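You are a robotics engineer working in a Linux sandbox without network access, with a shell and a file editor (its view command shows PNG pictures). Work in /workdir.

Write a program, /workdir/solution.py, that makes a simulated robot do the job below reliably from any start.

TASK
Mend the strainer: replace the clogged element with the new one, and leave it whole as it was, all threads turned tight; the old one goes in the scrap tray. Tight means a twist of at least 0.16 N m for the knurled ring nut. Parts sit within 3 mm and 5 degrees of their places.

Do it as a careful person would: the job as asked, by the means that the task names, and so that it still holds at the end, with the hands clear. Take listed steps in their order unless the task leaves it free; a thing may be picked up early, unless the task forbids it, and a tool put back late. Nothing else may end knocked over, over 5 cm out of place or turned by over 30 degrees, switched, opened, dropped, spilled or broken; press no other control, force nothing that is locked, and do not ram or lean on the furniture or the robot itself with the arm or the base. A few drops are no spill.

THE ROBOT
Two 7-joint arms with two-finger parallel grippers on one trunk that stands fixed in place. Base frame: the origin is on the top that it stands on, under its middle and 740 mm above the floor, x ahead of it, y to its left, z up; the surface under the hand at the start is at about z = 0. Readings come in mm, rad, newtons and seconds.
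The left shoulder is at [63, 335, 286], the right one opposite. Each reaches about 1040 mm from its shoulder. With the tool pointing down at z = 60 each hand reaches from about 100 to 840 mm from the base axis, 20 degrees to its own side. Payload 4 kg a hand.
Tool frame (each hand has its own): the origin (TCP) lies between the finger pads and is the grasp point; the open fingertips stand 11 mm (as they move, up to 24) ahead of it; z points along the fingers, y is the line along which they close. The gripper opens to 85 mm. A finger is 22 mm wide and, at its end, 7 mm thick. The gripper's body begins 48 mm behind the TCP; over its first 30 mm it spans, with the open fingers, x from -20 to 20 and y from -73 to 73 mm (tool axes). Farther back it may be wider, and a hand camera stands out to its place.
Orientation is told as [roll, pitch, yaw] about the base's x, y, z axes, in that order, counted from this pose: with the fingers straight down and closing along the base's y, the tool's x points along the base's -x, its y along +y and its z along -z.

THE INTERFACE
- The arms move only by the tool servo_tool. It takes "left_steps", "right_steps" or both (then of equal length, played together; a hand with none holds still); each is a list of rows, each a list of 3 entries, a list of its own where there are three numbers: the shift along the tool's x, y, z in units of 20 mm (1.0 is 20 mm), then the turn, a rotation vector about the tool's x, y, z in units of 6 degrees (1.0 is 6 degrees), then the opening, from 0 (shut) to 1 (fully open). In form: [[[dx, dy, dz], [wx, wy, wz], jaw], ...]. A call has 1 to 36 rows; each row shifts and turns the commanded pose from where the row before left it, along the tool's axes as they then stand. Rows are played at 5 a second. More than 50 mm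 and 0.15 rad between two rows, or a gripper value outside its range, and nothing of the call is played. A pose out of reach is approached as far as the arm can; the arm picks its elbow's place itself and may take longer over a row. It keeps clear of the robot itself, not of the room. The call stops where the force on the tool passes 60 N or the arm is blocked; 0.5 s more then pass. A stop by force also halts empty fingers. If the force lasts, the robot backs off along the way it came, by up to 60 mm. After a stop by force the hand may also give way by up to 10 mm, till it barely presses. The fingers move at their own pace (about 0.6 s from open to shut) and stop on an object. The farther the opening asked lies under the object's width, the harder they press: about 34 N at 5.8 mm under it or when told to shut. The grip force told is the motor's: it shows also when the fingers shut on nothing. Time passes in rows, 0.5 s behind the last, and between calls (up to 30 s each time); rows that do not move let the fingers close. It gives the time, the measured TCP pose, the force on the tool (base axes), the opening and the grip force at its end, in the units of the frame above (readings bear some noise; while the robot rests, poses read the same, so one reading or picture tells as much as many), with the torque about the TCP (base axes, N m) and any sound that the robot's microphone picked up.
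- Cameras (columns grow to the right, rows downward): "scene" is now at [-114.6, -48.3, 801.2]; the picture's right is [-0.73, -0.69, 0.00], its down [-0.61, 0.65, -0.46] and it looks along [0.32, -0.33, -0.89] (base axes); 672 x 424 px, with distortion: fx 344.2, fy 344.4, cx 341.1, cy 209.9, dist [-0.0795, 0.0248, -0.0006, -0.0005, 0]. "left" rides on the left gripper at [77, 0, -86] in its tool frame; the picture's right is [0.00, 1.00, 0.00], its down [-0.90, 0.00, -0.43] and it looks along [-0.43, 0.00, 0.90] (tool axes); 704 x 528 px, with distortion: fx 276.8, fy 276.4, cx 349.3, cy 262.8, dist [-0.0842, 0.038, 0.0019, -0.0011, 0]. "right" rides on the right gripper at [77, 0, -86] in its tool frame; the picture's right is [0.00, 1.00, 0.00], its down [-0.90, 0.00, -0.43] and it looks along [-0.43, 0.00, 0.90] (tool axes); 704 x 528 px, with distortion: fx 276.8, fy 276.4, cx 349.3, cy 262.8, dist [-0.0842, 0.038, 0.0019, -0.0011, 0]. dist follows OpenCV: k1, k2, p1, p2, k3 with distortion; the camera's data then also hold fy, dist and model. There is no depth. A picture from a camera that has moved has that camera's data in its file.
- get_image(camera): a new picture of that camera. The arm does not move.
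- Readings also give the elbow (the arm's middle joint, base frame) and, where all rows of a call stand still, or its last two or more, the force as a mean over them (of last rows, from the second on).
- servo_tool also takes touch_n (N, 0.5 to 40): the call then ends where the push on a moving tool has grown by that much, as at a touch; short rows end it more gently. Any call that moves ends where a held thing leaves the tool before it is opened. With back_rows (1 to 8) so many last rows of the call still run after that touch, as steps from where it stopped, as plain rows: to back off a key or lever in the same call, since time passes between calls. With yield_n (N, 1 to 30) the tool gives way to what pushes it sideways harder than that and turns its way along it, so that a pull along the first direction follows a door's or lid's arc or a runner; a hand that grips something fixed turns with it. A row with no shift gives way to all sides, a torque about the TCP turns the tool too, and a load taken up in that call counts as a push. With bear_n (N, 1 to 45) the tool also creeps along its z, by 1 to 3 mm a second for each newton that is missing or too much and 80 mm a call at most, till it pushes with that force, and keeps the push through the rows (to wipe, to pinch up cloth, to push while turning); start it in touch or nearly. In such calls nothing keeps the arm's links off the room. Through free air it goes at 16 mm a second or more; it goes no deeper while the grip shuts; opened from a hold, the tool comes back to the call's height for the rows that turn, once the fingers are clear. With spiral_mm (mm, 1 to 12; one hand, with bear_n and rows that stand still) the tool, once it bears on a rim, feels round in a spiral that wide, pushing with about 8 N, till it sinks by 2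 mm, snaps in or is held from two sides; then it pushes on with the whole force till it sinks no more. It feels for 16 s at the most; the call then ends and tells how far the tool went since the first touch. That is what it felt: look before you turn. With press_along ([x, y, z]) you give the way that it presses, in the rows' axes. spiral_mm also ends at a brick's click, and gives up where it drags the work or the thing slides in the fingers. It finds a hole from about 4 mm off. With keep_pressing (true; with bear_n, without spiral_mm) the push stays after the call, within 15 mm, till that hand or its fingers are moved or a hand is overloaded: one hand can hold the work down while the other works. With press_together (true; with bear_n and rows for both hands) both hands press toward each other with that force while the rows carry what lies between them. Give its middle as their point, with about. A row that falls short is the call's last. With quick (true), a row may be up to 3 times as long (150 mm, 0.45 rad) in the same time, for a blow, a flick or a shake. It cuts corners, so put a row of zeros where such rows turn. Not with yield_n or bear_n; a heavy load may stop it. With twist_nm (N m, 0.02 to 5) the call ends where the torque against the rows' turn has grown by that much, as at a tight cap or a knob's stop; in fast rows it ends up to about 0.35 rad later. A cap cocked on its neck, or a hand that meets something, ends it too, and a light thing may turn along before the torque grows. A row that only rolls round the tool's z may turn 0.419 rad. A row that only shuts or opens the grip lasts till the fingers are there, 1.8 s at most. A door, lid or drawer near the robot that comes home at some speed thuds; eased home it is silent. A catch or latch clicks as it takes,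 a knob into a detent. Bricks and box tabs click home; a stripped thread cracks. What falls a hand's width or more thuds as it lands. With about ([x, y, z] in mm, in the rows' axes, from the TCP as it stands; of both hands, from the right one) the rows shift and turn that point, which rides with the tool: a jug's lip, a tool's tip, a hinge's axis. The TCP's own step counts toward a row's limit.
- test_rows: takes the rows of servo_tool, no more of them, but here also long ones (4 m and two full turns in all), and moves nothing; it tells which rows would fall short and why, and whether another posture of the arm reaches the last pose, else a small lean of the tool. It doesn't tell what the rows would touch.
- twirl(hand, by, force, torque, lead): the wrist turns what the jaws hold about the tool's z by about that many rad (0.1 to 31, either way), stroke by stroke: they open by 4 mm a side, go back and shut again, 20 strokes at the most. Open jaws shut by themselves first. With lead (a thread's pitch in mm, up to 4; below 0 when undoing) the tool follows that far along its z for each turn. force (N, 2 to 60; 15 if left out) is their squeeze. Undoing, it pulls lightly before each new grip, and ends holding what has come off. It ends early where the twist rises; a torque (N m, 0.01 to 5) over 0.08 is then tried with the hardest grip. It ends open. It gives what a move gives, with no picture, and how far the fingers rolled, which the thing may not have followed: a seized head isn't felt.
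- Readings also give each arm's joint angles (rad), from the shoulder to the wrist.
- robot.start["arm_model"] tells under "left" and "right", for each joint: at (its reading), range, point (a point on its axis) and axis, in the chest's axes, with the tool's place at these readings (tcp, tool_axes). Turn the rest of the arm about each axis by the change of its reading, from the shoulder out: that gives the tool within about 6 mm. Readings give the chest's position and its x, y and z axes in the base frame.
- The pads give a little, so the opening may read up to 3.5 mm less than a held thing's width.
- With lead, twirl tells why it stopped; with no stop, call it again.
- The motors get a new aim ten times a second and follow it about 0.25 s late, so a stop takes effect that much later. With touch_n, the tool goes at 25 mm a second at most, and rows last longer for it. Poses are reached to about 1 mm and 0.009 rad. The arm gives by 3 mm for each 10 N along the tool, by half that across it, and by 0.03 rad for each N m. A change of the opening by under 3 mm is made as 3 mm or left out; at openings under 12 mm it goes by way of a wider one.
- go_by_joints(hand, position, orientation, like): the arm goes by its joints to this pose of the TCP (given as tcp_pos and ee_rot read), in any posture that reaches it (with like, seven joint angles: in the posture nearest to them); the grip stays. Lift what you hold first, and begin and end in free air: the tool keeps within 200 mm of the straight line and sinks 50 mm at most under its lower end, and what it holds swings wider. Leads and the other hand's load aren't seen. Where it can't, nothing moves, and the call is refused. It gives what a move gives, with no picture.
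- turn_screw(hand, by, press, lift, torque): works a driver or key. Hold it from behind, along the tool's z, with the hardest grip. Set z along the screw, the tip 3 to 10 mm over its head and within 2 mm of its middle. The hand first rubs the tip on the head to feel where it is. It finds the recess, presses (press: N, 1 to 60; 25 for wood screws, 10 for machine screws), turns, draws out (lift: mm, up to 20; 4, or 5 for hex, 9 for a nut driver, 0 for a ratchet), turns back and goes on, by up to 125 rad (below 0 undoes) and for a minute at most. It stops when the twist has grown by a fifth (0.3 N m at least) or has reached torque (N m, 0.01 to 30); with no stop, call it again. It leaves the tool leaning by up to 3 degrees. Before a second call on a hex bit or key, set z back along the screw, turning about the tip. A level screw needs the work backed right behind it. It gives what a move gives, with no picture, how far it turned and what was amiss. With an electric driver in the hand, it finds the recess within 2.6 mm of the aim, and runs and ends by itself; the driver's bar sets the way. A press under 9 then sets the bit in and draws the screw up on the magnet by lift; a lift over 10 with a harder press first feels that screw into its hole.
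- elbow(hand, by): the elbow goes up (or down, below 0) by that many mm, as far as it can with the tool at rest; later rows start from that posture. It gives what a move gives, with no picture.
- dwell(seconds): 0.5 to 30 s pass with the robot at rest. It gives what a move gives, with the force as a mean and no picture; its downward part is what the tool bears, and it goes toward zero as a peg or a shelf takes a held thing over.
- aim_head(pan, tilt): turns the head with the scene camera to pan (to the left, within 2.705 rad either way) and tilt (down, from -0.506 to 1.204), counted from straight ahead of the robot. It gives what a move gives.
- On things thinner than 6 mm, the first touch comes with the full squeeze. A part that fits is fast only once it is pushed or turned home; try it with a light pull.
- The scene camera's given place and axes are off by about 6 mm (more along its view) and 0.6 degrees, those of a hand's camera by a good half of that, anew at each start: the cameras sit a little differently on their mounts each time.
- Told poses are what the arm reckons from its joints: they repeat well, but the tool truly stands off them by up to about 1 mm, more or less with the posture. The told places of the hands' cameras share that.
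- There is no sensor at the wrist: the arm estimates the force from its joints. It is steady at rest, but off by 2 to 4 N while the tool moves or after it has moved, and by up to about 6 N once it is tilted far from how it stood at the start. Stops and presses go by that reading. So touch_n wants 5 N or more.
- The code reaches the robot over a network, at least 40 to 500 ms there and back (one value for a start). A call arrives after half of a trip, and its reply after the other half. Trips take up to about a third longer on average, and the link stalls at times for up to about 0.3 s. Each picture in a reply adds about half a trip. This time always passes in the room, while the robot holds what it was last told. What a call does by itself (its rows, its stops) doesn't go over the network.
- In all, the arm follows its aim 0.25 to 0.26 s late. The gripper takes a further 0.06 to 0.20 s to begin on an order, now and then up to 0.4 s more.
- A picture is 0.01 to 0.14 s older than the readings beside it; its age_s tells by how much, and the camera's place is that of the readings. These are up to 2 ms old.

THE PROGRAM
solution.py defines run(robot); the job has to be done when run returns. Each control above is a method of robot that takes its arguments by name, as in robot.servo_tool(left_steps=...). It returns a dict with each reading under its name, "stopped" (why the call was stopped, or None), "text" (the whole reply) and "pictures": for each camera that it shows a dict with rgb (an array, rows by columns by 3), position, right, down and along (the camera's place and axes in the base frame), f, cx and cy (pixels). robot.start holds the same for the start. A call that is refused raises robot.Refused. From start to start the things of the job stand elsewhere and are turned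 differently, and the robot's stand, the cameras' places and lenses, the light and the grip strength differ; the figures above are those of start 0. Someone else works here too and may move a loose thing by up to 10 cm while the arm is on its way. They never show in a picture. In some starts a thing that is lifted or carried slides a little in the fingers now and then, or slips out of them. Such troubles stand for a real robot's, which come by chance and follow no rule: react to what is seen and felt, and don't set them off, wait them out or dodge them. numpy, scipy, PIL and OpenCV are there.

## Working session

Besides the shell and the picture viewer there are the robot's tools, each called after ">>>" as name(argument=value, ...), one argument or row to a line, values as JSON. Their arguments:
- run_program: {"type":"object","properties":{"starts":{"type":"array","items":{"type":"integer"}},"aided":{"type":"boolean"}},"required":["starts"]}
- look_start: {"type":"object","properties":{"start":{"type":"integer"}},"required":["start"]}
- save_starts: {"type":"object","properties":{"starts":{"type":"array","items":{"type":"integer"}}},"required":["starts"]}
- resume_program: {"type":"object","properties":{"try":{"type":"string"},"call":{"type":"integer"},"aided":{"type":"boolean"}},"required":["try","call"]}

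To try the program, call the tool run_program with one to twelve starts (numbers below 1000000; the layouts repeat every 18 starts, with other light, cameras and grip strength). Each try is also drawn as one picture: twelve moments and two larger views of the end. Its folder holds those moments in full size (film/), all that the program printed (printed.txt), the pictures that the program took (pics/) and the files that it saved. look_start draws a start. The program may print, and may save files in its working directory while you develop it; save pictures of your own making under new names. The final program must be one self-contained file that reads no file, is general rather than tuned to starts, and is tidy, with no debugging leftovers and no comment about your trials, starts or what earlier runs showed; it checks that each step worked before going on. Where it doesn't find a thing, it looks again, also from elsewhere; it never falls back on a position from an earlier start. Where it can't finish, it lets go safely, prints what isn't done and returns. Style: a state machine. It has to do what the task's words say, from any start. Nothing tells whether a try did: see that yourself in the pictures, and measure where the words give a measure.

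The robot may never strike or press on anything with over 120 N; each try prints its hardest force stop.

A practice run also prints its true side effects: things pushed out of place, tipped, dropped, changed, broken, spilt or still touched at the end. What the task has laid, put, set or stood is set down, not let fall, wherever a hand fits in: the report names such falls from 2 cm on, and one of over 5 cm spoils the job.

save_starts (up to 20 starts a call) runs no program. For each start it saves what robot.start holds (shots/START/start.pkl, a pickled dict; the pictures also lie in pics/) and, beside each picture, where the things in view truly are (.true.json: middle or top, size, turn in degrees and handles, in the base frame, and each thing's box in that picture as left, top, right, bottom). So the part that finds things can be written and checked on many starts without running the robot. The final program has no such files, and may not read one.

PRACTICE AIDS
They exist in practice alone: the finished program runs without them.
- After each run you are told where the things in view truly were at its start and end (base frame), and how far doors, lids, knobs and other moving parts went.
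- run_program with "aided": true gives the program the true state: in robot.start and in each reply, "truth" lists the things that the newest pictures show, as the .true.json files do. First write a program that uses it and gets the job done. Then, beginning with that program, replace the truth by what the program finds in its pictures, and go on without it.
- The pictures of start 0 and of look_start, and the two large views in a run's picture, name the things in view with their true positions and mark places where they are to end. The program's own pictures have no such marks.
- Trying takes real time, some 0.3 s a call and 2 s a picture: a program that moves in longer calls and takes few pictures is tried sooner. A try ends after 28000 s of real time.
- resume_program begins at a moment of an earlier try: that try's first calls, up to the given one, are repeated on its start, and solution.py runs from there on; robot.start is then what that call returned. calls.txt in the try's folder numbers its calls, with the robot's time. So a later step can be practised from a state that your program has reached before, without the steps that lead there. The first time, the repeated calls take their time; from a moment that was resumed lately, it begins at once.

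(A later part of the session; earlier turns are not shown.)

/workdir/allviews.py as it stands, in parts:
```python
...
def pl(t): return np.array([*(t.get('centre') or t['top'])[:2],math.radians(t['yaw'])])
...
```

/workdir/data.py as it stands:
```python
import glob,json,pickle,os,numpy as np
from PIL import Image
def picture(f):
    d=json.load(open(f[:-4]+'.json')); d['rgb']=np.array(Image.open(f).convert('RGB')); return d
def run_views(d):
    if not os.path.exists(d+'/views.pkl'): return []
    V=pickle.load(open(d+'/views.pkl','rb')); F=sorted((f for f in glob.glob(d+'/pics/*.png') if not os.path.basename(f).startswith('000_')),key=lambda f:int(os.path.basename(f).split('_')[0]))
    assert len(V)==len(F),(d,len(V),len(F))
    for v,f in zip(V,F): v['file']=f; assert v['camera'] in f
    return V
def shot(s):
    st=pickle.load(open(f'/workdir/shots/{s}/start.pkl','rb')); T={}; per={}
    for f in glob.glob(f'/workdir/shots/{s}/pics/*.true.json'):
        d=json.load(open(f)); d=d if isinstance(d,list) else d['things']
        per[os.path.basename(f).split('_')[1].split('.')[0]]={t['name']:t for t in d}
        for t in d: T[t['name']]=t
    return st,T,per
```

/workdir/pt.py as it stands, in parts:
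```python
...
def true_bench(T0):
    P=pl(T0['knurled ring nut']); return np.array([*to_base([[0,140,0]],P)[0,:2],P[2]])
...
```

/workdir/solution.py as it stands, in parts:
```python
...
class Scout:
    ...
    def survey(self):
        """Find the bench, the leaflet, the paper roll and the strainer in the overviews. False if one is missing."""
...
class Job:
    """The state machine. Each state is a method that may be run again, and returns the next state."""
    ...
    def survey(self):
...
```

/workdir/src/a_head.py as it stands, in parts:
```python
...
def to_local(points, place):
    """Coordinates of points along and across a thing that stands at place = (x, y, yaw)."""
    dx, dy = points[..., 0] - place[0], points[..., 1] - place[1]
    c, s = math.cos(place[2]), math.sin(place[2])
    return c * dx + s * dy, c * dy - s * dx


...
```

```bash
cd /workdir && cat src/e_job.py src/z_aid.py
```

```text
# ------------------------------------------------------------------ the job

class State(enum.Enum):
    SURVEY = "look over the bench"
    LOCATE = "locate the strainer"
    UNSCREW = "undo the ring nut"
    LIFT_DOME = "take off the dome and the ring nut"
    PULL_OLD = "take out the clogged element"
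    FETCH_NEW = "bring the new element within reach"
    FIT_NEW = "fit the new element"
    FIT_DOME = "put back the dome and the ring nut"
    TIGHTEN = "tighten the ring nut"
    SCRAP_OLD = "put the clogged element in the scrap tray"
    CLEAR = "take the hands away"
    DONE = "done"


class Job:
    """The state machine. Each state is a method that may be run again, and returns the next state."""

    PITCHES = np.radians([0, 10, -10, 20, -20, 30, -30])
    VISITS = 7

    def __init__(self, robot):
        self.robot, self.bench = robot, Bench()
        self.left, self.right = Arm(robot, "left", self.bench), Arm(robot, "right", self.bench)
        self.scout = Scout(robot, self.bench, self.left, self.right)
        self.stack = [OLD, DOME]        # what is on the strainer, from the bottom up
        self.undone = 0.0               # how far the ring nut is turned back from tight
        self.last_seen = {}             # where to begin the search for a lost part

    def run(self):
        state, visits = State.SURVEY, Counter()
        while state is not State.DONE:
            visits[state] += 1
            if visits[state] > self.VISITS:
                return self.give_up(state)
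            try:
                self.recover()
                state = getattr(self, state.name.lower())()
            except (Setback, self.robot.Refused) as trouble:
                print(f"Setback while trying to {state.value}: {trouble}.")
        print("The strainer is mended, and the clogged element is in the scrap tray.")

    def recover(self):
        """Bring a hand that has lost its load, or has been left low down, back into free air."""
        for arm in (self.left, self.right):
            lost = arm.held.part if arm.has_dropped() else None
            at_strainer = self.scout.plate is not None and np.linalg.norm(arm.pose[:2] - self.scout.plate[:2]) < 40
            if lost:
                self.last_seen[lost] = arm.pose[:2]
                arm.jaws(OPEN)
            if not arm.held and arm.pose[2] < (150 if lost or at_strainer else 80):
                arm.jaws(OPEN)
                arm.line(raised(arm.pose, 165 - arm.pose[2]), touch_n=25)
            if lost and at_strainer and arm is self.left:
                below = self.stack_top()
                top = self.feel_top()
                if top > below + 2.5:
                    self.stack.append(lost)
                self.scout.note_top(max(top, below) if lost in self.stack else below)

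    def give_up(self, state):
        for arm in (self.left, self.right):
            for step in (self.recover, lambda: arm.held and self.park(arm, arm, [0]), arm.rest):
                with contextlib.suppress(Setback, self.robot.Refused):
                    step()
        steps = list(State)
        print("Not done: " + "; ".join(step.value for step in steps[steps.index(state):-2] or [state]) + ".")

    # Handling parts on the bench.

    def find(self, part):
        return self.scout.find(part, self.last_seen.get(part, self.scout.plate))

    def grip(self, arm, part, foot):
        """Shut the fingers on the part whose foot is at this point."""
        if abs(arm.jaws(0) - part.width) > 4:
            arm.jaws(OPEN)
            return False
        spine = foot + np.outer(np.linspace(part.radius - part.hang, part.grip, 3), [0, 0, 1])
        local = lambda points: (points - arm.pose[:3]) @ tool_axes(arm.pose)
        spheres = np.column_stack([local(spine), np.full(3, part.radius + 2)])
        arm.held = Load(part, spheres, local(foot), arm.pose[4], None)
        self.scout.note(part, None)
        return True

    def pick(self, arm, part, pitches):
        """Pick a part off the bench. False if this arm cannot get at it."""
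        scout, pose = self.scout, None
        for _ in range(8):
            if pose is None:
                place = self.find(part)
                scout.make_way(arm)
                arm.jaws(OPEN)
                pose = arm.approach(arm.poses_at([*place.xy, part.grip], pitches), target=part.label)
                if pose is None:
                    return False
            self.last_seen[part] = pose[:2]
            scout.note(part, None)
            if not scout.see_part(part, scout.look(arm.side), pose, 150):
                pose = None
                continue
            shift = np.array([*(scout.places[part].xy - pose[:2]), 0, 0, 0])
            if np.linalg.norm(shift) > 15:
                pose = None
                continue
            pose, over = pose + shift, arm.pose + shift
            arm.line(over)
            arm.trim()
            if np.linalg.norm(shift) > 4:
                continue
            if not arm.line(pose, step=5, touch_n=12):
                scout.see_part(part, scout.look(arm.side), pose, 30)
                if np.linalg.norm(scout.places[part].xy - pose[:2]) < 5:
                    self.grip(arm, part, pose[:3] * [1, 1, 0])
            arm.line(over, step=8)
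            if arm.held:
                return True
        raise Setback(f"the {part.label} could not be gripped")

    def carry_poses(self, arm, spots):
        """Every pose at which the held part would rest on one of these spots."""
        poses = arm.poses_at(spots, [arm.held.pitch])
        poses[..., :3] -= tool_axes(poses) @ arm.held.foot
        return poses

    def set_down(self, arm, pose):
        """From over the pose, set the held part down and let go."""
        load, over = arm.held, arm.pose
        if not arm.touch(pose + (pose - over) * 10 / RISE) or arm.position[2] > pose[2] + 22:
            arm.line(over)
            raise Setback(f"the {load.part.label} did not come to rest")
        foot = arm.pose[:3] + tool_axes(arm.pose) @ load.foot
        self.last_seen[load.part] = foot[:2]
        self.scout.note(load.part, Place(foot[:2], None))
        arm.jaws(load.part.width + 24)
        arm.line(over, step=10)

    def park(self, arm, taker, pitches):
        """Stand the held part on a free spot from which the taker can pick it at each of these pitches."""
        part, plate = arm.held.part, self.scout.plate
        spots = self.bench.spots(20, plate, 380, margin=70)
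        free = self.bench.distance(spots + [0, 0, 5]) - part.radius
        spots, free = spots[free > 35], free[free > 35]
        merit = taker.approaches(taker.poses_at(spots + [0, 0, part.grip], pitches, Arm.TWISTS[::2]), empty=True)[2]
        cost = np.linalg.norm(spots[:, :2] - plate[:2], axis=1) / 12 - np.minimum(free, 70) / 5
        cost -= np.sort(merit.max(0), -1)[..., -2:].mean(-1).min(1)
        best = np.argsort(cost)[:60]
        pose = arm.approach(self.carry_poses(arm, spots[best]), penalty=cost[best, None, None])
        if pose is None:
            raise Setback(f"there is no free spot for the {part.label}")
        self.set_down(arm, pose)

    # Work on the strainer.

    def stack_top(self):
        return self.stack[-1].seat + self.stack[-1].height if self.stack else SPIGOT_TOP

    def over_strainer(self, height, rise):
        """Bring the upright left hand over the strainer. Returns the pose at that height."""
        arm = self.left
        self.scout.make_way(arm)
        pose = arm.approach(arm.poses_at([*self.scout.plate[:2], height], [0]), rise, "strainer")
        if pose is None:
            raise Setback("the left hand finds no way to the strainer")
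        arm.line(arm.pose)
        arm.trim()
        return pose

    def feel_top(self):
        """The height of whatever is topmost on the strainer, felt with the shut fingertips."""
        arm = self.left
        lowest = SPIGOT_TOP + 25 + SHUT_TIPS
        pose = self.over_strainer(lowest, max(self.scout.top, DOME.seat + DOME.height) + 45 - lowest)
        over = arm.pose
        arm.jaws(0)
        top = arm.position[2] - SHUT_TIPS if arm.touch(pose) else SPIGOT_TOP
        arm.line(over)
        arm.jaws(OPEN)
        return top

    def take_off(self):
        """Lift the topmost part off the strainer. False if it is held fast."""
        arm, part = self.left, self.stack[-1]
        arm.jaws(OPEN)
        foot = np.array([*self.scout.plate[:2], self.scout.top - part.height])
        pose = self.over_strainer(foot[2] + part.grip, 55)
        if arm.line(pose, step=5, touch_n=12) or not self.grip(arm, part, foot):
            raise Setback(f"the fingers have not got the {part.label}")
        self.stack.pop()
        if arm.line(raised(pose, 15), step=3, touch_n=15 if part is DOME else 40):
            arm.line(pose)
            arm.jaws(OPEN)
            self.stack.append(part)
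            return False
        self.scout.note_top(self.stack_top())
        arm.line(raised(pose, max(self.scout.top + part.hang + 17 - foot[2], 15)), step=8)
        return True

    def mount(self, part):
        """Seat the held part on the strainer and let go. If it finds no seat, it stays in the hand."""
        arm = self.left
        pose = self.over_strainer(part.seat - arm.held.foot @ tool_axes(arm.pose)[2], self.scout.top - part.seat + part.hang + 24)
        over = arm.pose
        arm.line(raised(pose, 30), step=5, touch_n=8)
        arm.touch(raised(pose, -5))
        if arm.position[2] > pose[2] + 2.5 and not arm.play([arm.pose] * 3, bear_n=8, spiral_mm=4):
            arm.line(np.array([*arm.pose[:2], *over[2:]]), step=8)
            return
        arm.jaws(OPEN)
        self.stack.append(part)
        self.scout.note_top(self.stack_top() + max(arm.pose[2] - pose[2], 0))
        arm.line(np.array([*pose[:2], self.scout.top + 45, *pose[3:]]), step=10)

    def fit(self, part):
        """Mount the held part and feel that it is seated. If it is not, put it back on the bench."""
        if part not in self.stack:
            self.mount(part)
        if part in self.stack:
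            top, seated = self.feel_top(), self.stack_top()
            self.scout.note_top(top)
            if abs(top - seated) < 2.5:
                return
            if top < seated:
                self.stack.pop()
                self.scout.note_top(self.stack_top())
            else:
                self.take_off()
        if self.left.held:
            self.park(self.left, self.left, [0])
        raise Setback(f"the {part.label} did not find its seat")

    @contextlib.contextmanager
    def at_ring(self):
        """Have the open fingers round the ring nut for a while. Gives the pose there and the yaws for strokes."""
        arm = self.left
        arm.jaws(OPEN)
        pose = self.over_strainer(RING_GRIP_Z, 80)
        if arm.line(pose, step=5, touch_n=12):
            raise Setback("the fingers met something on their way to the ring nut")
        arm.trim()
        try:
            with self.bench.without("strainer"):
                low, high = arm.sweep()
            yield pose, low, high
        finally:
            arm.jaws(OPEN)
            arm.roll(pose[3])
            arm.line(raised(pose, 80))

    def grip_ring(self, yaw, opening):
        """Roll the open hand to this yaw and grip the ring nut. Returns the twist that was read before the grip."""
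        arm = self.left
        if arm.roll(yaw):
            raise Setback("the open hand was stopped as it rolled")
        arm.trim()
        idle = arm.torque[2]
        if abs(arm.jaws(opening) - RING_WIDTH) > 3:
            raise Setback("the fingers have not got the ring nut")
        return idle

    def bears_twist(self, yaw):
        """Turn the ring nut on in small steps. True if it bears the twist of a tight nut all the while."""
        arm = self.left
        idle, twists = self.grip_ring(yaw, 0), []
        for _ in range(11):
            arm.roll(arm.pose[3] - 0.05)
            twists.append(arm.torque[2])
            if len(twists) >= 3 and min(twists[-3:]) > idle + 0.55:
                break
        arm.jaws(OPEN)
        return np.mean(twists[-len(twists) // 2:]) - (idle + arm.torque[2]) / 2 > TIGHT

    # The states.

    def survey(self):
        scout = self.scout
        scout.survey()
        self.left.rest()
        self.right.rest()
        for aim in [None, *Scout.HEAD_AIMS]:
            if aim:
                self.robot.aim_head(pan=aim[0], tilt=aim[1])
            scout.overviews[3:] = [scout.look("scene")]
            if scout.survey():
                self.find(NEW)
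                return State.LOCATE
        raise Setback("the strainer, the leaflet or the paper roll is not to be seen")

    def locate(self):
        arm, scout, views, yaws = self.left, self.scout, [], []
        head_view = scout.overviews[3]
        scout.make_way(arm)
        for _ in range(4):
            poses = arm.poses_at([*scout.plate[:2], 160], [0])
            novelty = np.min([abs(np.sin((poses[..., 3] - yaw) / 2)) for yaw in yaws], 0) if yaws else 0
            if arm.approach(poses, 10, penalty=-30 * novelty) is None:
                raise Setback("the left hand finds no way to the strainer")
            yaws.append(arm.pose[3])
            views.append(scout.look("left"))
        scout.locate_plate(views)
        scout.overviews += views
        scout.calibrate("scene", head_view)
        any(scout.see_part(NEW, view, self.find(NEW).xy, 40) for view in [*views, head_view])
        return State.UNSCREW

    def unscrew(self):
        arm = self.left
        with self.at_ring() as (_, low, high):
            for _ in range(math.ceil(10 * math.tau / (high - low))):
                self.grip_ring(low, 0)
                arm.roll(high)
                self.undone += arm.pose[3] - low
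                before = arm.position[2]
                arm.line(raised(arm.pose, 4))
                free = arm.position[2] - before > 2.5 and arm.force[2] > -4
                arm.line(raised(arm.pose, -4))
                if free:
                    return State.LIFT_DOME
                arm.jaws(OPEN)
        raise Setback("the ring nut does not come free")

    def lift_dome(self):
        self.scout.watch()
        if DOME in self.stack and not self.take_off():
            return State.UNSCREW
        if self.left.held:
            self.park(self.left, self.left, [0])
        self.find(DOME)
        return State.PULL_OLD

    def pull_old(self):
        self.scout.watch()
        if OLD in self.stack and not self.take_off():
            raise Setback("the clogged element is held fast")
        if self.left.held:
            self.park(self.left, self.right, [0, 0.35])
        self.find(OLD) if NEW not in self.stack else None
        return State.FIT_NEW

    def fetch_new(self):
        arms = [arm for arm in (self.left, self.right) if arm.held]
        if not arms:
            point = [*self.find(NEW).xy, NEW.grip]
            with self.bench.without(NEW.label):
                merit = lambda arm: arm.approaches(arm.poses_at(point, self.PITCHES), empty=True)[2].max()
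                arms = sorted((self.left, self.right), key=merit, reverse=True)
        for arm in arms:
            if arm is self.right:
                self.ready_right()
            if arm.held or self.pick(arm, NEW, self.PITCHES):
                self.park(arm, self.left, [0])
                return State.FIT_NEW
        raise Setback("neither hand can get at the new element")

    def ready_right(self):
        scout = self.scout
        if "right" not in scout.calibrated:
            view = scout.look_at(self.right, scout.plate * [1, 1, 0])
            if view is None:
                raise Setback("the right hand's camera gets no sight of the strainer")
            scout.calibrate("right", view)

    def fit_new(self):
        self.scout.watch()
        if NEW not in self.stack and not self.left.held and not self.pick(self.left, NEW, [0]):
            return State.FETCH_NEW
        self.fit(NEW)
        return State.FIT_DOME

    def fit_dome(self):
        self.scout.watch()
        if DOME not in self.stack and not self.left.held and not self.pick(self.left, DOME, [0]):
            raise Setback("the left hand cannot get at the dome")
        self.fit(DOME)
        return State.TIGHTEN

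    def tighten(self):
        arm = self.left
        with self.at_ring() as (pose, low, high):
            for _ in range(math.ceil((max(self.undone, 0) + 3 * math.tau) / (high - low))):
                self.grip_ring(high, RING_WIDTH - 2.5)
                arm.line(raised(arm.pose, -1.5))
                stopped = arm.roll(low, 0.2, twist_nm=0.25)
                self.undone -= high - arm.pose[3]
                arm.jaws(OPEN)
                arm.line(np.array([*pose[:3], *arm.pose[3:]]))
                yaw = np.clip(arm.pose[3], low + 0.55, high)
                if (stopped or self.undone < 1) and self.bears_twist(yaw) and self.bears_twist(yaw):
                    return State.SCRAP_OLD if self.undone < 2 * math.tau else State.UNSCREW
        raise Setback("the ring nut does not come tight")

    def scrap_old(self):
        arm, scout = self.right, self.scout
        if not arm.held:
            self.ready_right()
            if scout.tray is None and not scout.search(scout.see_tray, scout.leaflet + [*(300 * heading(scout.leaflet[2])), 0]):
                raise Setback("the scrap tray is nowhere to be seen")
            spots = to_base(self.TRAY_SPOTS + [0, 0, OLD.grip], scout.tray)
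            pitch = self.over_tray(lambda spots: arm.poses_at(spots + [0, 0, OLD.grip], self.PITCHES))[4]
            if scout.tray_is_filled(scout.look("right")):
                return State.CLEAR
            if not self.pick(arm, OLD, [pitch]):
                raise Setback("the right hand cannot get at the clogged element")
        self.set_down(arm, self.over_tray(lambda spots: self.carry_poses(arm, spots)))
        arm.jaws(OPEN)
        if not scout.tray_is_filled(scout.look("right")):
            scout.note(OLD, None)
            raise Setback("the clogged element is not in the tray")
        return State.CLEAR

    TRAY_SPOTS = grid(np.linspace(-36, 36, 5), np.linspace(-16, 16, 3), [TRAY_FLOOR])

    def over_tray(self, poses_for):
        """Bring the right hand over the tray, at one of the poses for spots in it. Returns that pose."""
        arm, scout = self.right, self.scout
        scout.make_way(arm)
        off_middle = np.linalg.norm(self.TRAY_SPOTS[:, :2], axis=1)[:, None, None] / 8
        for _ in range(4):
            tray = scout.tray
            pose = arm.approach(poses_for(to_base(self.TRAY_SPOTS, tray)), penalty=off_middle)
            if pose is None:
                raise Setback("the right hand finds no way to the scrap tray")
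            scout.see_tray(scout.look("right"))
            if np.linalg.norm(scout.tray[:2] - tray[:2]) < 8:
                return pose
        raise Setback("the scrap tray is not where it was seen")

    def clear(self):
        self.right.rest()
        self.left.rest()
        return State.DONE


def run(robot):
    Job(robot).run()


# ---- development only: a log
import json, pickle, time, traceback
np.set_printoptions(precision=1, suppress=True, linewidth=170)
NAMES = {NEW: 'new element', OLD: 'clogged element', DOME: 'knurled ring nut'}
class Log:
    def __init__(s, robot):
        s.r = robot; s.start = robot.start; s.Refused = robot.Refused; s.n = 0; s.clock = 0; s.truth = {}; s.now = {}; s.last = robot.start; s.f = open('log.txt', 'w'); s.views = []
        for t in robot.start.get('truth', []): s.truth[t['name']] = t
    def say(s, *a):
        print(f'#{s.n} [{s.clock:.0f}]', *a, file=s.f, flush=True)
    def __getattr__(s, name):
        def call(**kw):
            s.n += 1
            try: r = getattr(s.r, name)(**kw)
            except s.Refused as e:
                s.say(name, 'REFUSED', e); raise
            s.clock = r.get('clock', s.clock)
            for t in r.get('truth', []): s.truth[t['name']] = t
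            tr = '; '.join(f"{t['name'][:3]} {np.array(t['centre'])} y{t['yaw']:.0f} t{t['tilt']}" for t in r.get('truth', []) if t['name'][:3] in ('new', 'cle', 'knu', 'clo'))
            if name == 'servo_tool':
                s.last = r
                h = 'left' if 'left_steps' in kw else 'right'; rows = kw[h + '_steps']
                o = {k: v for k, v in kw.items() if 'steps' not in k}
                s.say(h[0].upper(), len(rows), o or '', r[h + '_tcp_pos'], r[h + '_ee_rot'], 'F', r[h + '_wrist_force'], 'Tz', r[h + '_ft_torque'][2], 'w', r[h + '_grip_width'], 'g', r[h + '_grasp_force'], 'q3', r[h + '_joint angles'][2], 'STOP ' + r['stopped'][:110] if r['stopped'] else '', [l for l in r['text'].split('\n') if 'sound' in l.lower() or 'heard' in l.lower() or 'since' in l] or '', '|', tr)
            elif name == 'test_rows':
                if 'every row is in reach' not in r['text']: s.say('test', r['text'][:200].replace('\n', ' '))
            elif name == 'get_image':
                s.say('pic', kw['camera'], '|', tr)
                s.views.append(dict(n=s.n, camera=kw['camera'], truth=r.get('truth'), known=dict(s.truth), state={k: v for k, v in s.last.items() if k not in ('pictures', 'truth', 'text')}))
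                pickle.dump(s.views, open('views.pkl', 'wb'))
            else: s.say(name, kw)
            return r
        return call
def _spy(cls, name, show):
    f = getattr(cls, name)
    def g(self, *a, **k):
        r = f(self, *a, **k); LOG.say('SEE', name, show(self, r, *a)); return r
    setattr(cls, name, g)
def _off(place, name):
    t = LOG.truth.get(name)
    if place is None or t is None: return place
    return f"{np.array(place[:2])} err {np.array(place[:2]) - (t.get('centre') or t['top'])[:2]}" + (f" yaw {(math.degrees(place[2]) - t['yaw'] + 90) % 180 - 90:.1f}" if len(place) > 2 else '')
_fit = Outline.fit
MATCH = []
def _fit2(self, *a, **k):
    r = _fit(self, *a, **k); MATCH.append(round(float(r[1]), 2)); return r
Outline.fit = _fit2
def _m():
    m = MATCH[:]; MATCH.clear(); return m
_fixed = lambda s, r, *a: f"{r} {_m()} plate {_off(s.plate, 'knurled ring nut')} leaf {_off(s.leaflet, 'strainer leaflet')} roll {_off(s.roll, 'shop paper roll')} {s.offsets[a[0]] if a else s.offsets['left']}"
_spy(Scout, 'survey', _fixed); _spy(Scout, 'calibrate', _fixed)
_spy(Scout, 'see_tray', lambda s, r, *a: f"{r} {_m()} {_off(s.tray, 'scrap')}")
_spy(Scout, 'tray_is_filled', lambda s, r, *a: r)
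_spy(Scout, 'see_part', lambda s, r, *a: f"{a[0].label} {r} {_m()} " + (f"{_off(s.places[a[0]].xy, NAMES[a[0]])} lie {s.places[a[0]].lie}" if r else ''))
_spy(Job, 'feel_top', lambda s, r: round(r, 1)); _spy(Job, 'bears_twist', lambda s, r, y: f'{r} undone {s.undone:.1f}')
_spy(Arm, 'sweep', lambda s, r: np.array(r))
for _s in State:
    def _wrap(f, name):
        def g(self):
            t = time.process_time(); LOG.say('=====', name)
            try: return f(self)
            except Exception as e: LOG.say('!!!!!', repr(e)); raise
            finally: LOG.say('----- cpu', round(time.process_time() - t, 1))
        return g
    if _s is not State.DONE: setattr(Job, _s.name.lower(), _wrap(getattr(Job, _s.name.lower()), _s.name))
def run(robot):
    global LOG
    LOG = Log(robot)
    Job(LOG).run()
```

>>> run_program(
  starts=[0],
  aided=true,
)

```text
start 0: the program ran to its end; ended at 189 s after 96 calls; force stops 0; side effects: none; picture: runs/017_start0/film.png
truly, at the start (base frame, mm): new element middle [99.0, -108.0, 27.0], turned -149.0 degrees; clear strainer dome middle [168.0, -185.0, 89.0], turned -45.0 degrees; knurled ring nut middle [168.0, -185.0, 57.0], turned -45.0 degrees; clogged element middle [168.0, -185.0, 90.0], turned -45.0 degrees; scrap top [771.0, -465.0, 4.0], turned 50.0 degrees; strainer leaflet middle [536.0, -70.0, 133.0], turned -45.0 degrees; shop paper roll middle [508.0, -581.0, 115.0], turned 49.0 degrees
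truly, at the end (base frame, mm): new element middle [99.0, -108.0, 27.0], turned -149.0 degrees; clear strainer dome middle [168.0, -185.0, 89.0], turned -45.0 degrees; knurled ring nut middle [168.0, -185.0, 57.0], turned -45.0 degrees; clogged element middle [168.0, -185.0, 90.0], turned -45.0 degrees; scrap top [771.0, -465.0, 4.0], turned 50.0 degrees; strainer leaflet middle [536.0, -70.0, 133.0], turned -45.0 degrees
Setback while trying to locate the strainer: the strainer's plate is not to be made out.
Setback while trying to locate the strainer: the strainer's plate is not to be made out.
Setback while trying to locate the strainer: the strainer's plate is not to be made out.
Setback while trying to locate the strainer: the strainer's plate is not to be made out.
Setback while trying to locate the strainer: the strainer's plate is not to be made out.
Setback while trying to locate the strainer: the strainer's plate is not to be made out.
Setback while trying to locate the strainer: the strainer's plate is not to be made out.
Not done: locate the strainer; undo the ring nut; take off the dome and the ring nut; take out the clogged element; bring the new element within reach; fit the new element; put back the dome and the ring nut; tighten the ring nut; put the clogged element in the scrap tray.
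```

```bash
cd /workdir && cat lg.sh; ls runs/017_start0 runs/017_start0/pics | head -60; head -40 runs/017_start0/log.txt | cut -c1-330
```

```text
#!/bin/bash
# lg.sh run from to width
awk -v a=$2 -v b=$3 '{n=substr($1,2)+0} n>=a&&n<=b' runs/$1/log.txt | sed -E 's/STOP stopped in row ([0-9]+) \([a-z]+ hand\): (.{0,42})[^|]*/STOP r\1 \2 /; s/\.0([],; ])/\1/g; s/\[ +/[/g; s/\. +/ /g; s/\.\]/]/g; s/  +/ /g' | cut -c1-${4:-260}
runs/017_start0:
calls.txt
film
film.png
log.txt
pics
printed.txt
solution.py
views.pkl

runs/017_start0/pics:
000_left.json
000_left.png
000_right.json
000_right.png
000_scene.json
000_scene.png
007_scene.json
007_scene.png
010_scene.json
010_scene.png
013_scene.json
013_scene.png
014_left.json
014_left.png
018_left.json
018_left.png
022_left.json
022_left.png
025_left.json
025_left.png
029_left.json
029_left.png
032_left.json
032_left.png
036_left.json
036_left.png
039_left.json
039_left.png
043_left.json
043_left.png
046_left.json
046_left.png
050_left.json
050_left.png
053_left.json
053_left.png
057_left.json
057_left.png
060_left.json
060_left.png
064_left.json
064_left.png
067_left.json
067_left.png
071_left.json
071_left.png
074_left.json
074_left.png
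078_left.json
#0 [0] ===== SURVEY
#0 [0] SEE survey False [0.44, 0.26, 0.28, 0.44] plate [ 167.7 -192.6] err [-0.3 -7.6] yaw -0.4 leaf None roll None [0. 0. 0.]
#2 [10] L 9  [302.0, 105.1, 420.3] [0.003, 0.002, -0.131] F [1.3, -1.8, -0.1] Tz -0.12 w 85.1 g 0.0 q3 -0.232   | new [  99. -108.   27.] y-149 t0; cle [ 168. -185.   89.] y-45 t0; knu [ 168. -185.   57.] y-45 t0; clo [ 168. -185.   90.] y-45 t0
#4 [15] R 19  [98.2, -888.6, 389.5] [0.0, 0.004, -1.003] F [0.6, -0.7, -0.2] Tz 0.1 w 85.1 g 0.1 q3 0.915   | new [  99. -108.   27.] y-149 t0; cle [ 168. -185.   89.] y-45 t0; knu [ 168. -185.   57.] y-45 t0; clo [ 168. -185.   90.] y-45 t0
#5 [15] pic scene | new [  99. -108.   27.] y-149 t0; cle [ 168. -185.   89.] y-45 t0; knu [ 168. -185.   57.] y-45 t0; clo [ 168. -185.   90.] y-45 t0
#5 [15] SEE survey False [0.51, 0.22, 0.08, 0.2] plate [ 167.7 -192.6] err [-0.3 -7.6] yaw -0.4 leaf None roll None [0. 0. 0.]
#6 [25] aim_head {'pan': -0.6, 'tilt': 1.0}
#7 [25] pic scene | new [  99. -108.   27.] y-149 t0; cle [ 168. -185.   89.] y-45 t0; knu [ 168. -185.   57.] y-45 t0; clo [ 168. -185.   90.] y-45 t0
#7 [25] SEE survey False [0.49, 0.21, 0.09, 0.2] plate [ 167.7 -192.6] err [-0.3 -7.6] yaw -0.4 leaf None roll None [0. 0. 0.]
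#8 [36] aim_head {'pan': -1.2, 'tilt': 1.0}
#9 [36] pic scene | new [  99. -108.   27.] y-149 t0; cle [ 168. -185.   89.] y-45 t0; knu [ 168. -185.   57.] y-45 t0; clo [ 168. -185.   90.] y-45 t0
#9 [36] SEE survey True [0.48, 0.99, 0.89, 0.52] plate [ 175. -185.] err [7. 0.] yaw 0.8 leaf [540.6 -69.4] err [4.6 0.6] yaw -0.9 roll [ 507.7 -582.7] err [-0.3 -1.7] yaw -49.0 [0. 0. 0.]
#10 [36] pic left | new [  99. -108.   27.] y-149 t0; cle [ 168. -185.   89.] y-45 t0; knu [ 168. -185.   57.] y-45 t0; clo [ 168. -185.   90.] y-45 t0
#10 [36] SEE see_part new element True [0.9] [ 105.  -106.5] err [6.  1.5] lie None
#10 [36] ----- cpu 36.3
#10 [36] ===== LOCATE
#12 [49] L 12  [174.5, -186.1, 170.4] [0.002, -0.003, -0.623] F [0.6, -2.0, 1.3] Tz -0.14 w 85.1 g 0.0 q3 -0.386   | new [  99. -108.   27.] y-149 t0; cle [ 168. -185.   89.] y-45 t0; knu [ 168. -185.   57.] y-45 t0; clo [ 168. -185.   90.] y-45 t0
#13 [49] pic left | new [  99. -108.   27.] y-149 t0; cle [ 168. -185.   89.] y-45 t0; knu [ 168. -185.   57.] y-45 t0; clo [ 168. -185.   90.] y-45 t0
#15 [56] L 25  [174.5, -185.0, 170.0] [0.004, 0.0, 2.267] F [1.4, 1.2, 1.5] Tz -0.04 w 85.1 g 0.1 q3 0.353   | new [  99. -108.   27.] y-149 t0; cle [ 168. -185.   89.] y-45 t0; knu [ 168. -185.   57.] y-45 t0; clo [ 168. -185.   90.] y-45 t0
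#16 [56] pic left | new [  99. -108.   27.] y-149 t0; cle [ 168. -185.   89.] y-45 t0; knu [ 168. -185.   57.] y-45 t0; clo [ 168. -185.   90.] y-45 t0
#18 [60] L 15  [174.8, -184.8, 170.7] [0.005, 0.002, -2.328] F [0.4, -2.2, 0.8] Tz -0.24 w 85.1 g 0.1 q3 0.785   | new [  99. -108.   27.] y-149 t0; cle [ 168. -185.   89.] y-45 t0; knu [ 168. -185.   57.] y-45 t0; clo [ 168. -185.   90.] y-45 t0
#19 [60] pic left | new [  99. -108.   27.] y-149 t0; cle [ 168. -185.   89.] y-45 t0; knu [ 168. -185.   57.] y-45 t0; clo [ 168. -185.   90.] y-45 t0
#21 [67] L 27  [174.7, -185.1, 170.1] [0.0, 0.0, 0.822] F [1.0, -0.9, 0.5] Tz -0.04 w 85.1 g 0.0 q3 -0.012   | new [  99. -108.   27.] y-149 t0; cle [ 168. -185.   89.] y-45 t0; knu [ 168. -185.   57.] y-45 t0; clo [ 168. -185.   90.] y-45 t0
#22 [67] pic left | new [  99. -108.   27.] y-149 t0; cle [ 168. -185.   89.] y-45 t0; knu [ 168. -185.   57.] y-45 t0; clo [ 168. -185.   90.] y-45 t0
#22 [67] !!!!! Setback("the strainer's plate is not to be made out")
#22 [67] ----- cpu 2.6
#22 [67] ===== LOCATE
#24 [70] L 3  [168.6, -185.6, 170.2] [-0.002, 0.0, 0.574] F [0.6, 0.0, 1.6] Tz -0.14 w 85.1 g 0.1 q3 -0.082   | new [  99. -108.   27.] y-149 t0; cle [ 168. -185.   89.] y-45 t0; knu [ 168. -185.   57.] y-45 t0; clo [ 168. -185.   90.] y-45 t0
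#25 [70] pic left | new [  99. -108.   27.] y-149 t0; cle [ 168. -185.   89.] y-45 t0; knu [ 168. -185.   57.] y-45 t0; clo [ 168. -185.   90.] y-45 t0
#27 [76] L 25  [168.1, -185.7, 169.4] [0.0, 0.003, -2.82] F [-0.5, 1.1, 0.7] Tz -0.02 w 85.1 g 0.0 q3 0.646   | new [  99. -108.   27.] y-149 t0; cle [ 168. -185.   89.] y-45 t0; knu [ 168. -185.   57.] y-45 t0; clo [ 168. -185.   90.] y-45 t0
#28 [76] pic left | new [  99. -108.   27.] y-149 t0; cle [ 168. -185.   89.] y-45 t0; knu [ 168. -185.   57.] y-45 t0; clo [ 168. -185.   90.] y-45 t0
#30 [80] L 13  [168.9, -185.4, 169.9] [-0.002, -0.002, 2.02] F [-0.4, -1.0, 0.6] Tz -0.04 w 85.1 g 0.0 q3 0.293   | new [  99. -108.   27.] y-149 t0; cle [ 168. -185.   89.] y-45 t0; knu [ 168. -185.   57.] y-45 t0; clo [ 168. -185.   90.] y-45 t0
#31 [80] pic left | new [  99. -108.   27.] y-149 t0; cle [ 168. -185.   89.] y-45 t0; knu [ 168. -185.   57.] y-45 t0; clo [ 168. -185.   90.] y-45 t0
#33 [86] L 27  [168.6, -186.0, 169.1] [-0.004, 0.0, -1.116] F [-0.4, 0.7, 1.4] Tz -0.18 w 85.1 g 0.1 q3 -0.492   | new [  99. -108.   27.] y-149 t0; cle [ 168. -185.   89.] y-45 t0; knu [ 168. -185.   57.] y-45 t0; clo [ 168. -185.   90.] y-45 t0
#34 [86] pic left | new [  99. -108.   27.] y-149 t0; cle [ 168. -185.   89.] y-45 t0; knu [ 168. -185.   57.] y-45 t0; clo [ 168. -185.   90.] y-45 t0
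#34 [86] !!!!! Setback("the strainer's plate is not to be made out")
#34 [86] ----- cpu 3.0
#34 [86] ===== LOCATE
#36 [89] L 1  [168.5, -186.1, 170.4] [-0.003, -0.002, -1.113] F [-1.1, 0.2, 0.7] Tz -0.18 w 85.1 g 0.1 q3 -0.49   | new [  99. -108.   27.] y-149 t0; cle [ 168. -185.   89.] y-45 t0; knu [ 168. -185.   57.] y-45 t0; clo [ 168. -185.   90.] y-45 t0
#37 [89] pic left | new [  99. -108.   27.] y-149 t0; cle [ 168. -185.   89.] y-45 t0; knu [ 168. -185.   57.] y-45 t0; clo [ 168. -185.   90.] y-45 t0
```

```bash
cd /workdir && cat pt.py t_bench.py t_cal.py allviews.py; ls shots/0 shots/0/pics
```

```text
import sys,time,types,numpy as np,math,cv2
from allviews import *
from solution import *
from PIL import Image
np.set_printoptions(precision=1,suppress=True,linewidth=200)
ST0=shot(0)[0]
def setup(v):
    st=dict(v['state']); st['arm_model']=ST0['arm_model']
    r=types.SimpleNamespace(start=st); b=Bench(); arms=[Arm(r,s,b) for s in('left','right')]
    return b,np.vstack([a.balls() for a in arms])
def mk(v,off=None):
    b,balls=setup(v); return View(picture(v['file']),np.zeros(3) if off is None else off,balls),b
def turned(spots,yaws): return np.concatenate([spots+[0,0,y] for y in yaws])
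def err(p,t,per=math.tau): d=np.array(p[:3])-t; d[2]=math.degrees((d[2]+per/2)%per-per/2); return d
def true_bench(T0):
    P=pl(T0['knurled ring nut']); return np.array([*to_base([[0,140,0]],P)[0,:2],P[2]])
def draw(view,outl,place,im):
    p=np.array(place[:3]); im=im.copy()
    if outl.is_round: p[2]=math.atan2(view.position[1]-p[1],view.position[0]-p[0])
    for E,_ in outl.layers:
        P=to_base(E[:,:3],p); N=to_base(E[:,3:6],p*[0,0,1]); P[:,2]-=E[:,6]*(((view.position-P)*N).sum(-1)>0)
        q=(P-view.position)@view.axes.T; uv=q[:,:2]/q[:,2:]*view.focal+view.centre
        for (a,b),z in zip(uv,q[:,2]):
            if z>0 and abs(a)<2000 and abs(b)<2000: im[max(int(round(b)),0):int(round(b))+1,max(int(round(a)),0):int(round(a))+1]=(0,255,0)
    return im
def undist(v):
    p=picture(v['file']); return cv2.undistort(p['rgb'],np.array([[p['f'],0,p['cx']],[0,p['fy'],p['cy']],[0,0,1]]),np.array(p['dist']))
def furnish(b,T,dome=True):
    P=pl(L_of(T)); b.place=true_bench({'knurled ring nut':L_of(T)})
    b.solids.update(strainer=post_solid(P,32,121),barbs=post_solid(P,56,42),plate=post_solid(P,70,8),leaflet=leaflet_solid(pl(T['strainer leaflet'])),roll=post_solid(pl(T['shop paper roll']),56,230))
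    if 'scrap' in T: b.solids['tray']=tray_solid(pl(T['scrap']))
    return P
def L_of(T): return T['_plate']
from pt import *
S={}
for v in shots(): S.setdefault(v['start'],{})[v['camera']]=v
for s in map(int,sys.argv[1:]) if sys.argv[1:] else S:
    t=time.process_time()
    V=[mk(S[s][c]) for c in('scene','left','right')]; b=V[0][1]; V=[x[0] for x in V]; T=S[s]['scene']['T']
    loc=grid(np.arange(300,1200,30),np.arange(-390,391,30),[0])
    places=np.concatenate([to_base(loc,[0,0,y])+[0,0,y] for y in np.radians(np.arange(-90,91,3))])
    p,sc=BENCH_OUTLINE.fit(V,b,places,25); b.place=p[:3]
    e=err(p,true_bench(T)); o=f'{s:3d} bench {np.array(to_local(p,true_bench(T)))} {e[2]:.1f} {sc:.2f} {time.process_time()-t:.1f}s'
    p,sc=LEAFLET_OUTLINE.fit(V,b,turned(b.spots(25,margin=90),b.place[2]+np.radians(np.arange(-60,61,6))),20); b.solids['leaflet']=leaflet_solid(p)
    o+=f' leaf {np.array(to_local(p,pl(T["strainer leaflet"])))} {err(p,pl(T["strainer leaflet"]))[2]:.1f} {sc:.2f} {time.process_time()-t:.1f}s'
    p,sc=ROLL_OUTLINE.fit(V,b,b.spots(15,margin=40),15); b.solids['roll']=post_solid(p,56,230)
    o+=f' roll {err(p,pl(T["shop paper roll"]))[:2]} {sc:.2f}'
    p,sc=PLATE_OUTLINE.fit(V[:1],b,turned(b.spots(10,within=700,margin=40),b.place[2]+np.radians([-8,0,8])),8)
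    o+=f' plate {err(p,pl(T["knurled ring nut"]),math.pi)} {sc:.2f} {time.process_time()-t:.1f}s'
    print(o,flush=True)
from pt import *
R={}
for v in runs(): R.setdefault(v['run'],[]).append(v)
for run,vs in R.items():
    T=L[vs[0]['start']%18]; P=pl(T['knurled ring nut'])
    hv=[v for v in vs if v['camera']=='left' and abs(v['state']['left_tcp_pos'][2]-160)<15 and np.linalg.norm(np.array(v['state']['left_tcp_pos'][:2])-P[:2])<30][:4]
    if len(hv)<4: continue
    off=np.zeros(3); V=[]; A=[]; B=[]; sc=[]; yw=[]
    for v in hv:
        w,b=mk(v,off); V.append(w); b.solids['strainer']=post_solid(P,30,121)
        p,s=PLATE_OUTLINE.fit([w],b,P+grid(np.arange(-20,21,4),np.arange(-20,21,4),[-.05,0,.05]),4,with_lift=True)
        # seen = true - offset
        A.append(np.column_stack([np.eye(3)[:,:2],-w.axes.T])); B.append([p[0],p[1],p[3]]); sc.append(s); yw.append(math.degrees(p[2]))
    A=np.vstack(A); B=np.concatenate(B); x=np.linalg.lstsq(A,B,rcond=None)[0]; off[:]=x[2:]
    print(run,'plate err',x[:2]-P[:2],'off',off,'res',(B-A@x).reshape(-1,3).std(0).round(2).tolist(),'sc',np.round(sc,2).tolist(),'yaw',np.round(yw,1), 'twists',np.round([v['state']['left_ee_rot'][2] for v in hv],1))
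    b.solids['strainer']=post_solid(P,32,121); b.solids['barbs']=post_solid(P,56,42); b.solids['plate']=post_solid(P,70,8)
    lf=pl(T['strainer leaflet'])
    p,s=LEAFLET_OUTLINE.fit(V,b,lf+grid(np.arange(-20,21,10),np.arange(-20,21,10),[-.04,0,.04]),8)
    o=f'      leaf {np.array(to_local(p,lf))} {err(p,lf)[2]:.1f} {s:.2f}'
    for v in vs:
        if v['camera']!='left': continue
        tcp=np.array(v['state']['left_tcp_pos'])
        for n in('new element','clogged element','knurled ring nut'):
            t=v['seen'].get(n)
            if not t or t['foot_top_z'][0]>2 or np.linalg.norm(tcp[:2]-t['centre'][:2])>20: continue
            w,b=mk(v,off); b.solids['strainer']=post_solid(P,32,75); b.solids['plate']=post_solid(P,70,8); q=pl(t)
            G=q+grid(np.arange(-30,31,3),np.arange(-30,31,3),[0])
            for nm,ol in ([('sil',ELEMENT_OUTLINE),('cap',CAP_OUTLINE)] if 'el' in n else [('ring',RING_OUTLINE)]):
                p,s=ol.fit([w],b,G,3); a=math.atan2(w.position[1]-q[1],w.position[0]-q[0])
                o+=f' | {n[:3]} {nm} {np.array(to_local(p,[*q[:2],a]))} {s:.2f}'
    print(o,flush=True)
import glob,numpy as np,math,pickle,os
from data import *
def layout_truth():
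    L={}
    for s in range(36):
        L.setdefault(s%18,{}).update(shot(s)[1])
    for d in glob.glob('runs/01[45]_start*'):
        s=int(d.split('start')[1])%18
        for v in run_views(d):
            for t in v['truth'] or []:
                if t['name'] in('scrap','new element') and t['name'] not in L[s] and t.get('foot_top_z',[0])[0]<5: L[s][t['name']]=t
    return L
if os.path.exists('my/L.pkl'): L=pickle.load(open('my/L.pkl','rb'))
else: L=layout_truth(); pickle.dump(L,open('my/L.pkl','wb'))
def pl(t): return np.array([*(t.get('centre') or t['top'])[:2],math.radians(t['yaw'])])
def shots():
    for s in sorted(int(x) for x in os.listdir('shots')):
        st,T,per=shot(s)
        for c in st['pictures']:
            yield dict(start=s,camera=c,file=f'shots/{s}/pics/000_{c}.png',seen=per[c],T={**L[s%18],**T,'_plate':L[s%18]['knurled ring nut']},state=st,first=True)
def runs(pat='runs/0*_start*'):
    for d in sorted(glob.glob(pat)):
        s=int(d.split('start')[1])
        try: V=run_views(d)
        except AssertionError: continue
        for v in V:
            if v['truth'] is None: continue
            yield dict(start=s,camera=v['camera'],file=v['file'],seen={t['name']:t for t in v['truth']},T={**L[s%18],**v['known'],**{t['name']:t for t in v['truth']},'_plate':L[s%18]['knurled ring nut']},state=v['state'],first=False,run=d)
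shots/0:
pics
start.pkl

shots/0/pics:
000_left.json
000_left.png
000_left.true.json
000_right.json
000_right.png
000_right.true.json
000_scene.json
000_scene.png
000_scene.true.json
```

```bash
cd /workdir && cat data.py; cat > t_sv.py <<'E'
from pt import *
import solution as S
S.LOG=types.SimpleNamespace(say=print,truth={})
for s in map(int,sys.argv[1:]):
    st,T,per=shot(s); S.LOG.truth=T
    t=time.process_time()
    j=Job(types.SimpleNamespace(start=st)); j.scout.survey(); print(s,j.bench.place, true_bench(L[s%18]),time.process_time()-t)
E
python t_sv.py 0
```

```text
import glob,json,pickle,os,numpy as np
from PIL import Image
def picture(f):
    d=json.load(open(f[:-4]+'.json')); d['rgb']=np.array(Image.open(f).convert('RGB')); return d
def run_views(d):
    if not os.path.exists(d+'/views.pkl'): return []
    V=pickle.load(open(d+'/views.pkl','rb')); F=sorted((f for f in glob.glob(d+'/pics/*.png') if not os.path.basename(f).startswith('000_')),key=lambda f:int(os.path.basename(f).split('_')[0]))
    assert len(V)==len(F),(d,len(V),len(F))
    for v,f in zip(V,F): v['file']=f; assert v['camera'] in f
    return V
def shot(s):
    st=pickle.load(open(f'/workdir/shots/{s}/start.pkl','rb')); T={}; per={}
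    for f in glob.glob(f'/workdir/shots/{s}/pics/*.true.json'):
        d=json.load(open(f)); d=d if isinstance(d,list) else d['things']
        per[os.path.basename(f).split('_')[1].split('.')[0]]={t['name']:t for t in d}
        for t in d: T[t['name']]=t
    return st,T,per
SEE survey False [0.44, 0.26, 0.28, 0.44] plate [ 167.7 -192.6] err [-0.3 -7.6] yaw -0.4 leaf None roll None [0. 0. 0.]
0 [-136.8 -518.6   -2.4] [267.  -86.   -0.8] 7.104957201
```

```bash
cd /workdir && cat > t_l.py <<'E'
from pt import *
for s in range(18):
    b=true_bench(L[s]); print(s, pl(L[s]['knurled ring nut']), 'bench',b, 'robot in bench', np.array(to_local(np.zeros(2),b)), 'leaf',np.array(to_local(pl(L[s]['strainer leaflet']),b)), 'roll',np.array(to_local(pl(L[s]['shop paper roll']),b)), 'head', shot(s)[0].get('head pan, tilt'))
E
python t_l.py; python t_bench.py 0 1 2
```

```text
0 [ 168.  -185.    -0.8] bench [267.  -86.   -0.8] robot in bench [-249.6 -128. ] leaf [178.9 201.5] roll [ 520.4 -179.6] head [-0.815, 1.093]
1 [ 168.  -185.    -0.8] bench [267.  -86.   -0.8] robot in bench [-249.6 -128. ] leaf [198.7 118.1] roll [ 520.4 -179.6] head [-0.469, 0.988]
2 [ 168.  -185.    -0.8] bench [267.  -86.   -0.8] robot in bench [-249.6 -128. ] leaf [204.4 169. ] roll [ 520.4 -179.6] head [-0.602, 0.913]
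3 [ 204.  -221.    -0.8] bench [ 303.  -122.    -0.8] robot in bench [-300.5 -128. ] leaf [189.5  77.8] roll [ 519.7 -180.3] head [-0.332, 0.929]
4 [ 168.  -256.    -0.8] bench [ 267.  -157.    -0.8] robot in bench [-299.8  -77.8] leaf [157.  110.3] roll [ 520.4 -179.6] head [-0.358, 0.958]
5 [ 168.  -185.    -0.8] bench [267.  -86.   -0.8] robot in bench [-249.6 -128. ] leaf [134.4 138.6] roll [ 520.4 -179.6] head [-0.269, 0.97]
6 [ 133.  -221.    -0.8] bench [ 232.  -122.    -0.8] robot in bench [-250.3  -77.8] leaf [ 89.8 140.7] roll [ 519.7 -180.3] head [-0.508, 0.981]
7 [ 168.  -185.    -0.8] bench [267.  -86.   -0.8] robot in bench [-249.6 -128. ] leaf [265.9 127.3] roll [ 520.4 -179.6] head [-0.291, 0.97]
8 [  98.  -115.    -0.8] bench [197.  -16.   -0.8] robot in bench [-150.6 -128. ] leaf [248.2  85.6] roll [ 519.7 -180.3] head [-0.695, 1.091]
9 [ 168.  -256.    -0.8] bench [ 267.  -157.    -0.8] robot in bench [-299.8  -77.8] leaf [240.4  60.8] roll [ 520.4 -179.6] head [-0.637, 0.792]
10 [  62.  -150.    -0.8] bench [161.  -51.   -0.8] robot in bench [-149.9  -77.8] leaf [183.8 159.8] roll [ 520.4 -179.6] head [-0.4, 1.054]
11 [  98.  -185.    -0.8] bench [197.  -86.   -0.8] robot in bench [-200.1  -78.5] leaf [147.8 153.4] roll [ 519.7 -180.3] head [-0.62, 0.958]
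12 [ 239.  -256.    -0.8] bench [ 338.  -157.    -0.8] robot in bench [-350. -128.] leaf [229.1 151.3] roll [ 519.7 -180.3] head [-0.698, 0.915]
13 [ 168.  -185.    -0.8] bench [267.  -86.   -0.8] robot in bench [-249.6 -128. ] leaf [202.9 164.8] roll [ 520.4 -179.6] head [-0.408, 0.953]
14 [ 168.  -185.    -0.8] bench [267.  -86.   -0.8] robot in bench [-249.6 -128. ] leaf [124.5 223.5] roll [ 520.4 -179.6] head [0.087, 1.014]
15 [ 168.  -185.    -0.8] bench [267.  -86.   -0.8] robot in bench [-249.6 -128. ] leaf [119.5 204.4] roll [ 520.4 -179.6] head [-0.328, 0.972]
16 [ 204.  -221.    -0.8] bench [ 303.  -122.    -0.8] robot in bench [-300.5 -128. ] leaf [236.2 100.4] roll [ 519.  -179.6] head [-0.597, 0.904]
17 [  62.  -221.    -0.8] bench [ 161.  -122.    -0.8] robot in bench [-200.1  -27.6] leaf [223.4  49.5] roll [ 520.4 -179.6] head [-0.702, 0.942]
  0 bench [346.   -2.5] -0.6 0.37 2.6s leaf [1.9 3.7] -0.9 0.99 3.7s roll [-2.2 -3.1] 0.89 plate [6.5 1.8 0.7] 0.58 5.0s
  1 bench [294.3   3.6] -0.3 0.52 2.5s leaf [ 3.7 -3.6] 0.1 0.99 3.7s roll [ 0.1 -1.2] 0.86 plate [12.  -4.8  0.1] 0.61 5.0s
  2 bench [-6.6  0.7] -0.0 0.59 2.7s leaf [ 9.6 -0.4] -0.3 1.00 3.9s roll [-6.  -0.2] 0.86 plate [ 9.8 -8.5  0.6] 0.61 5.2s
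```

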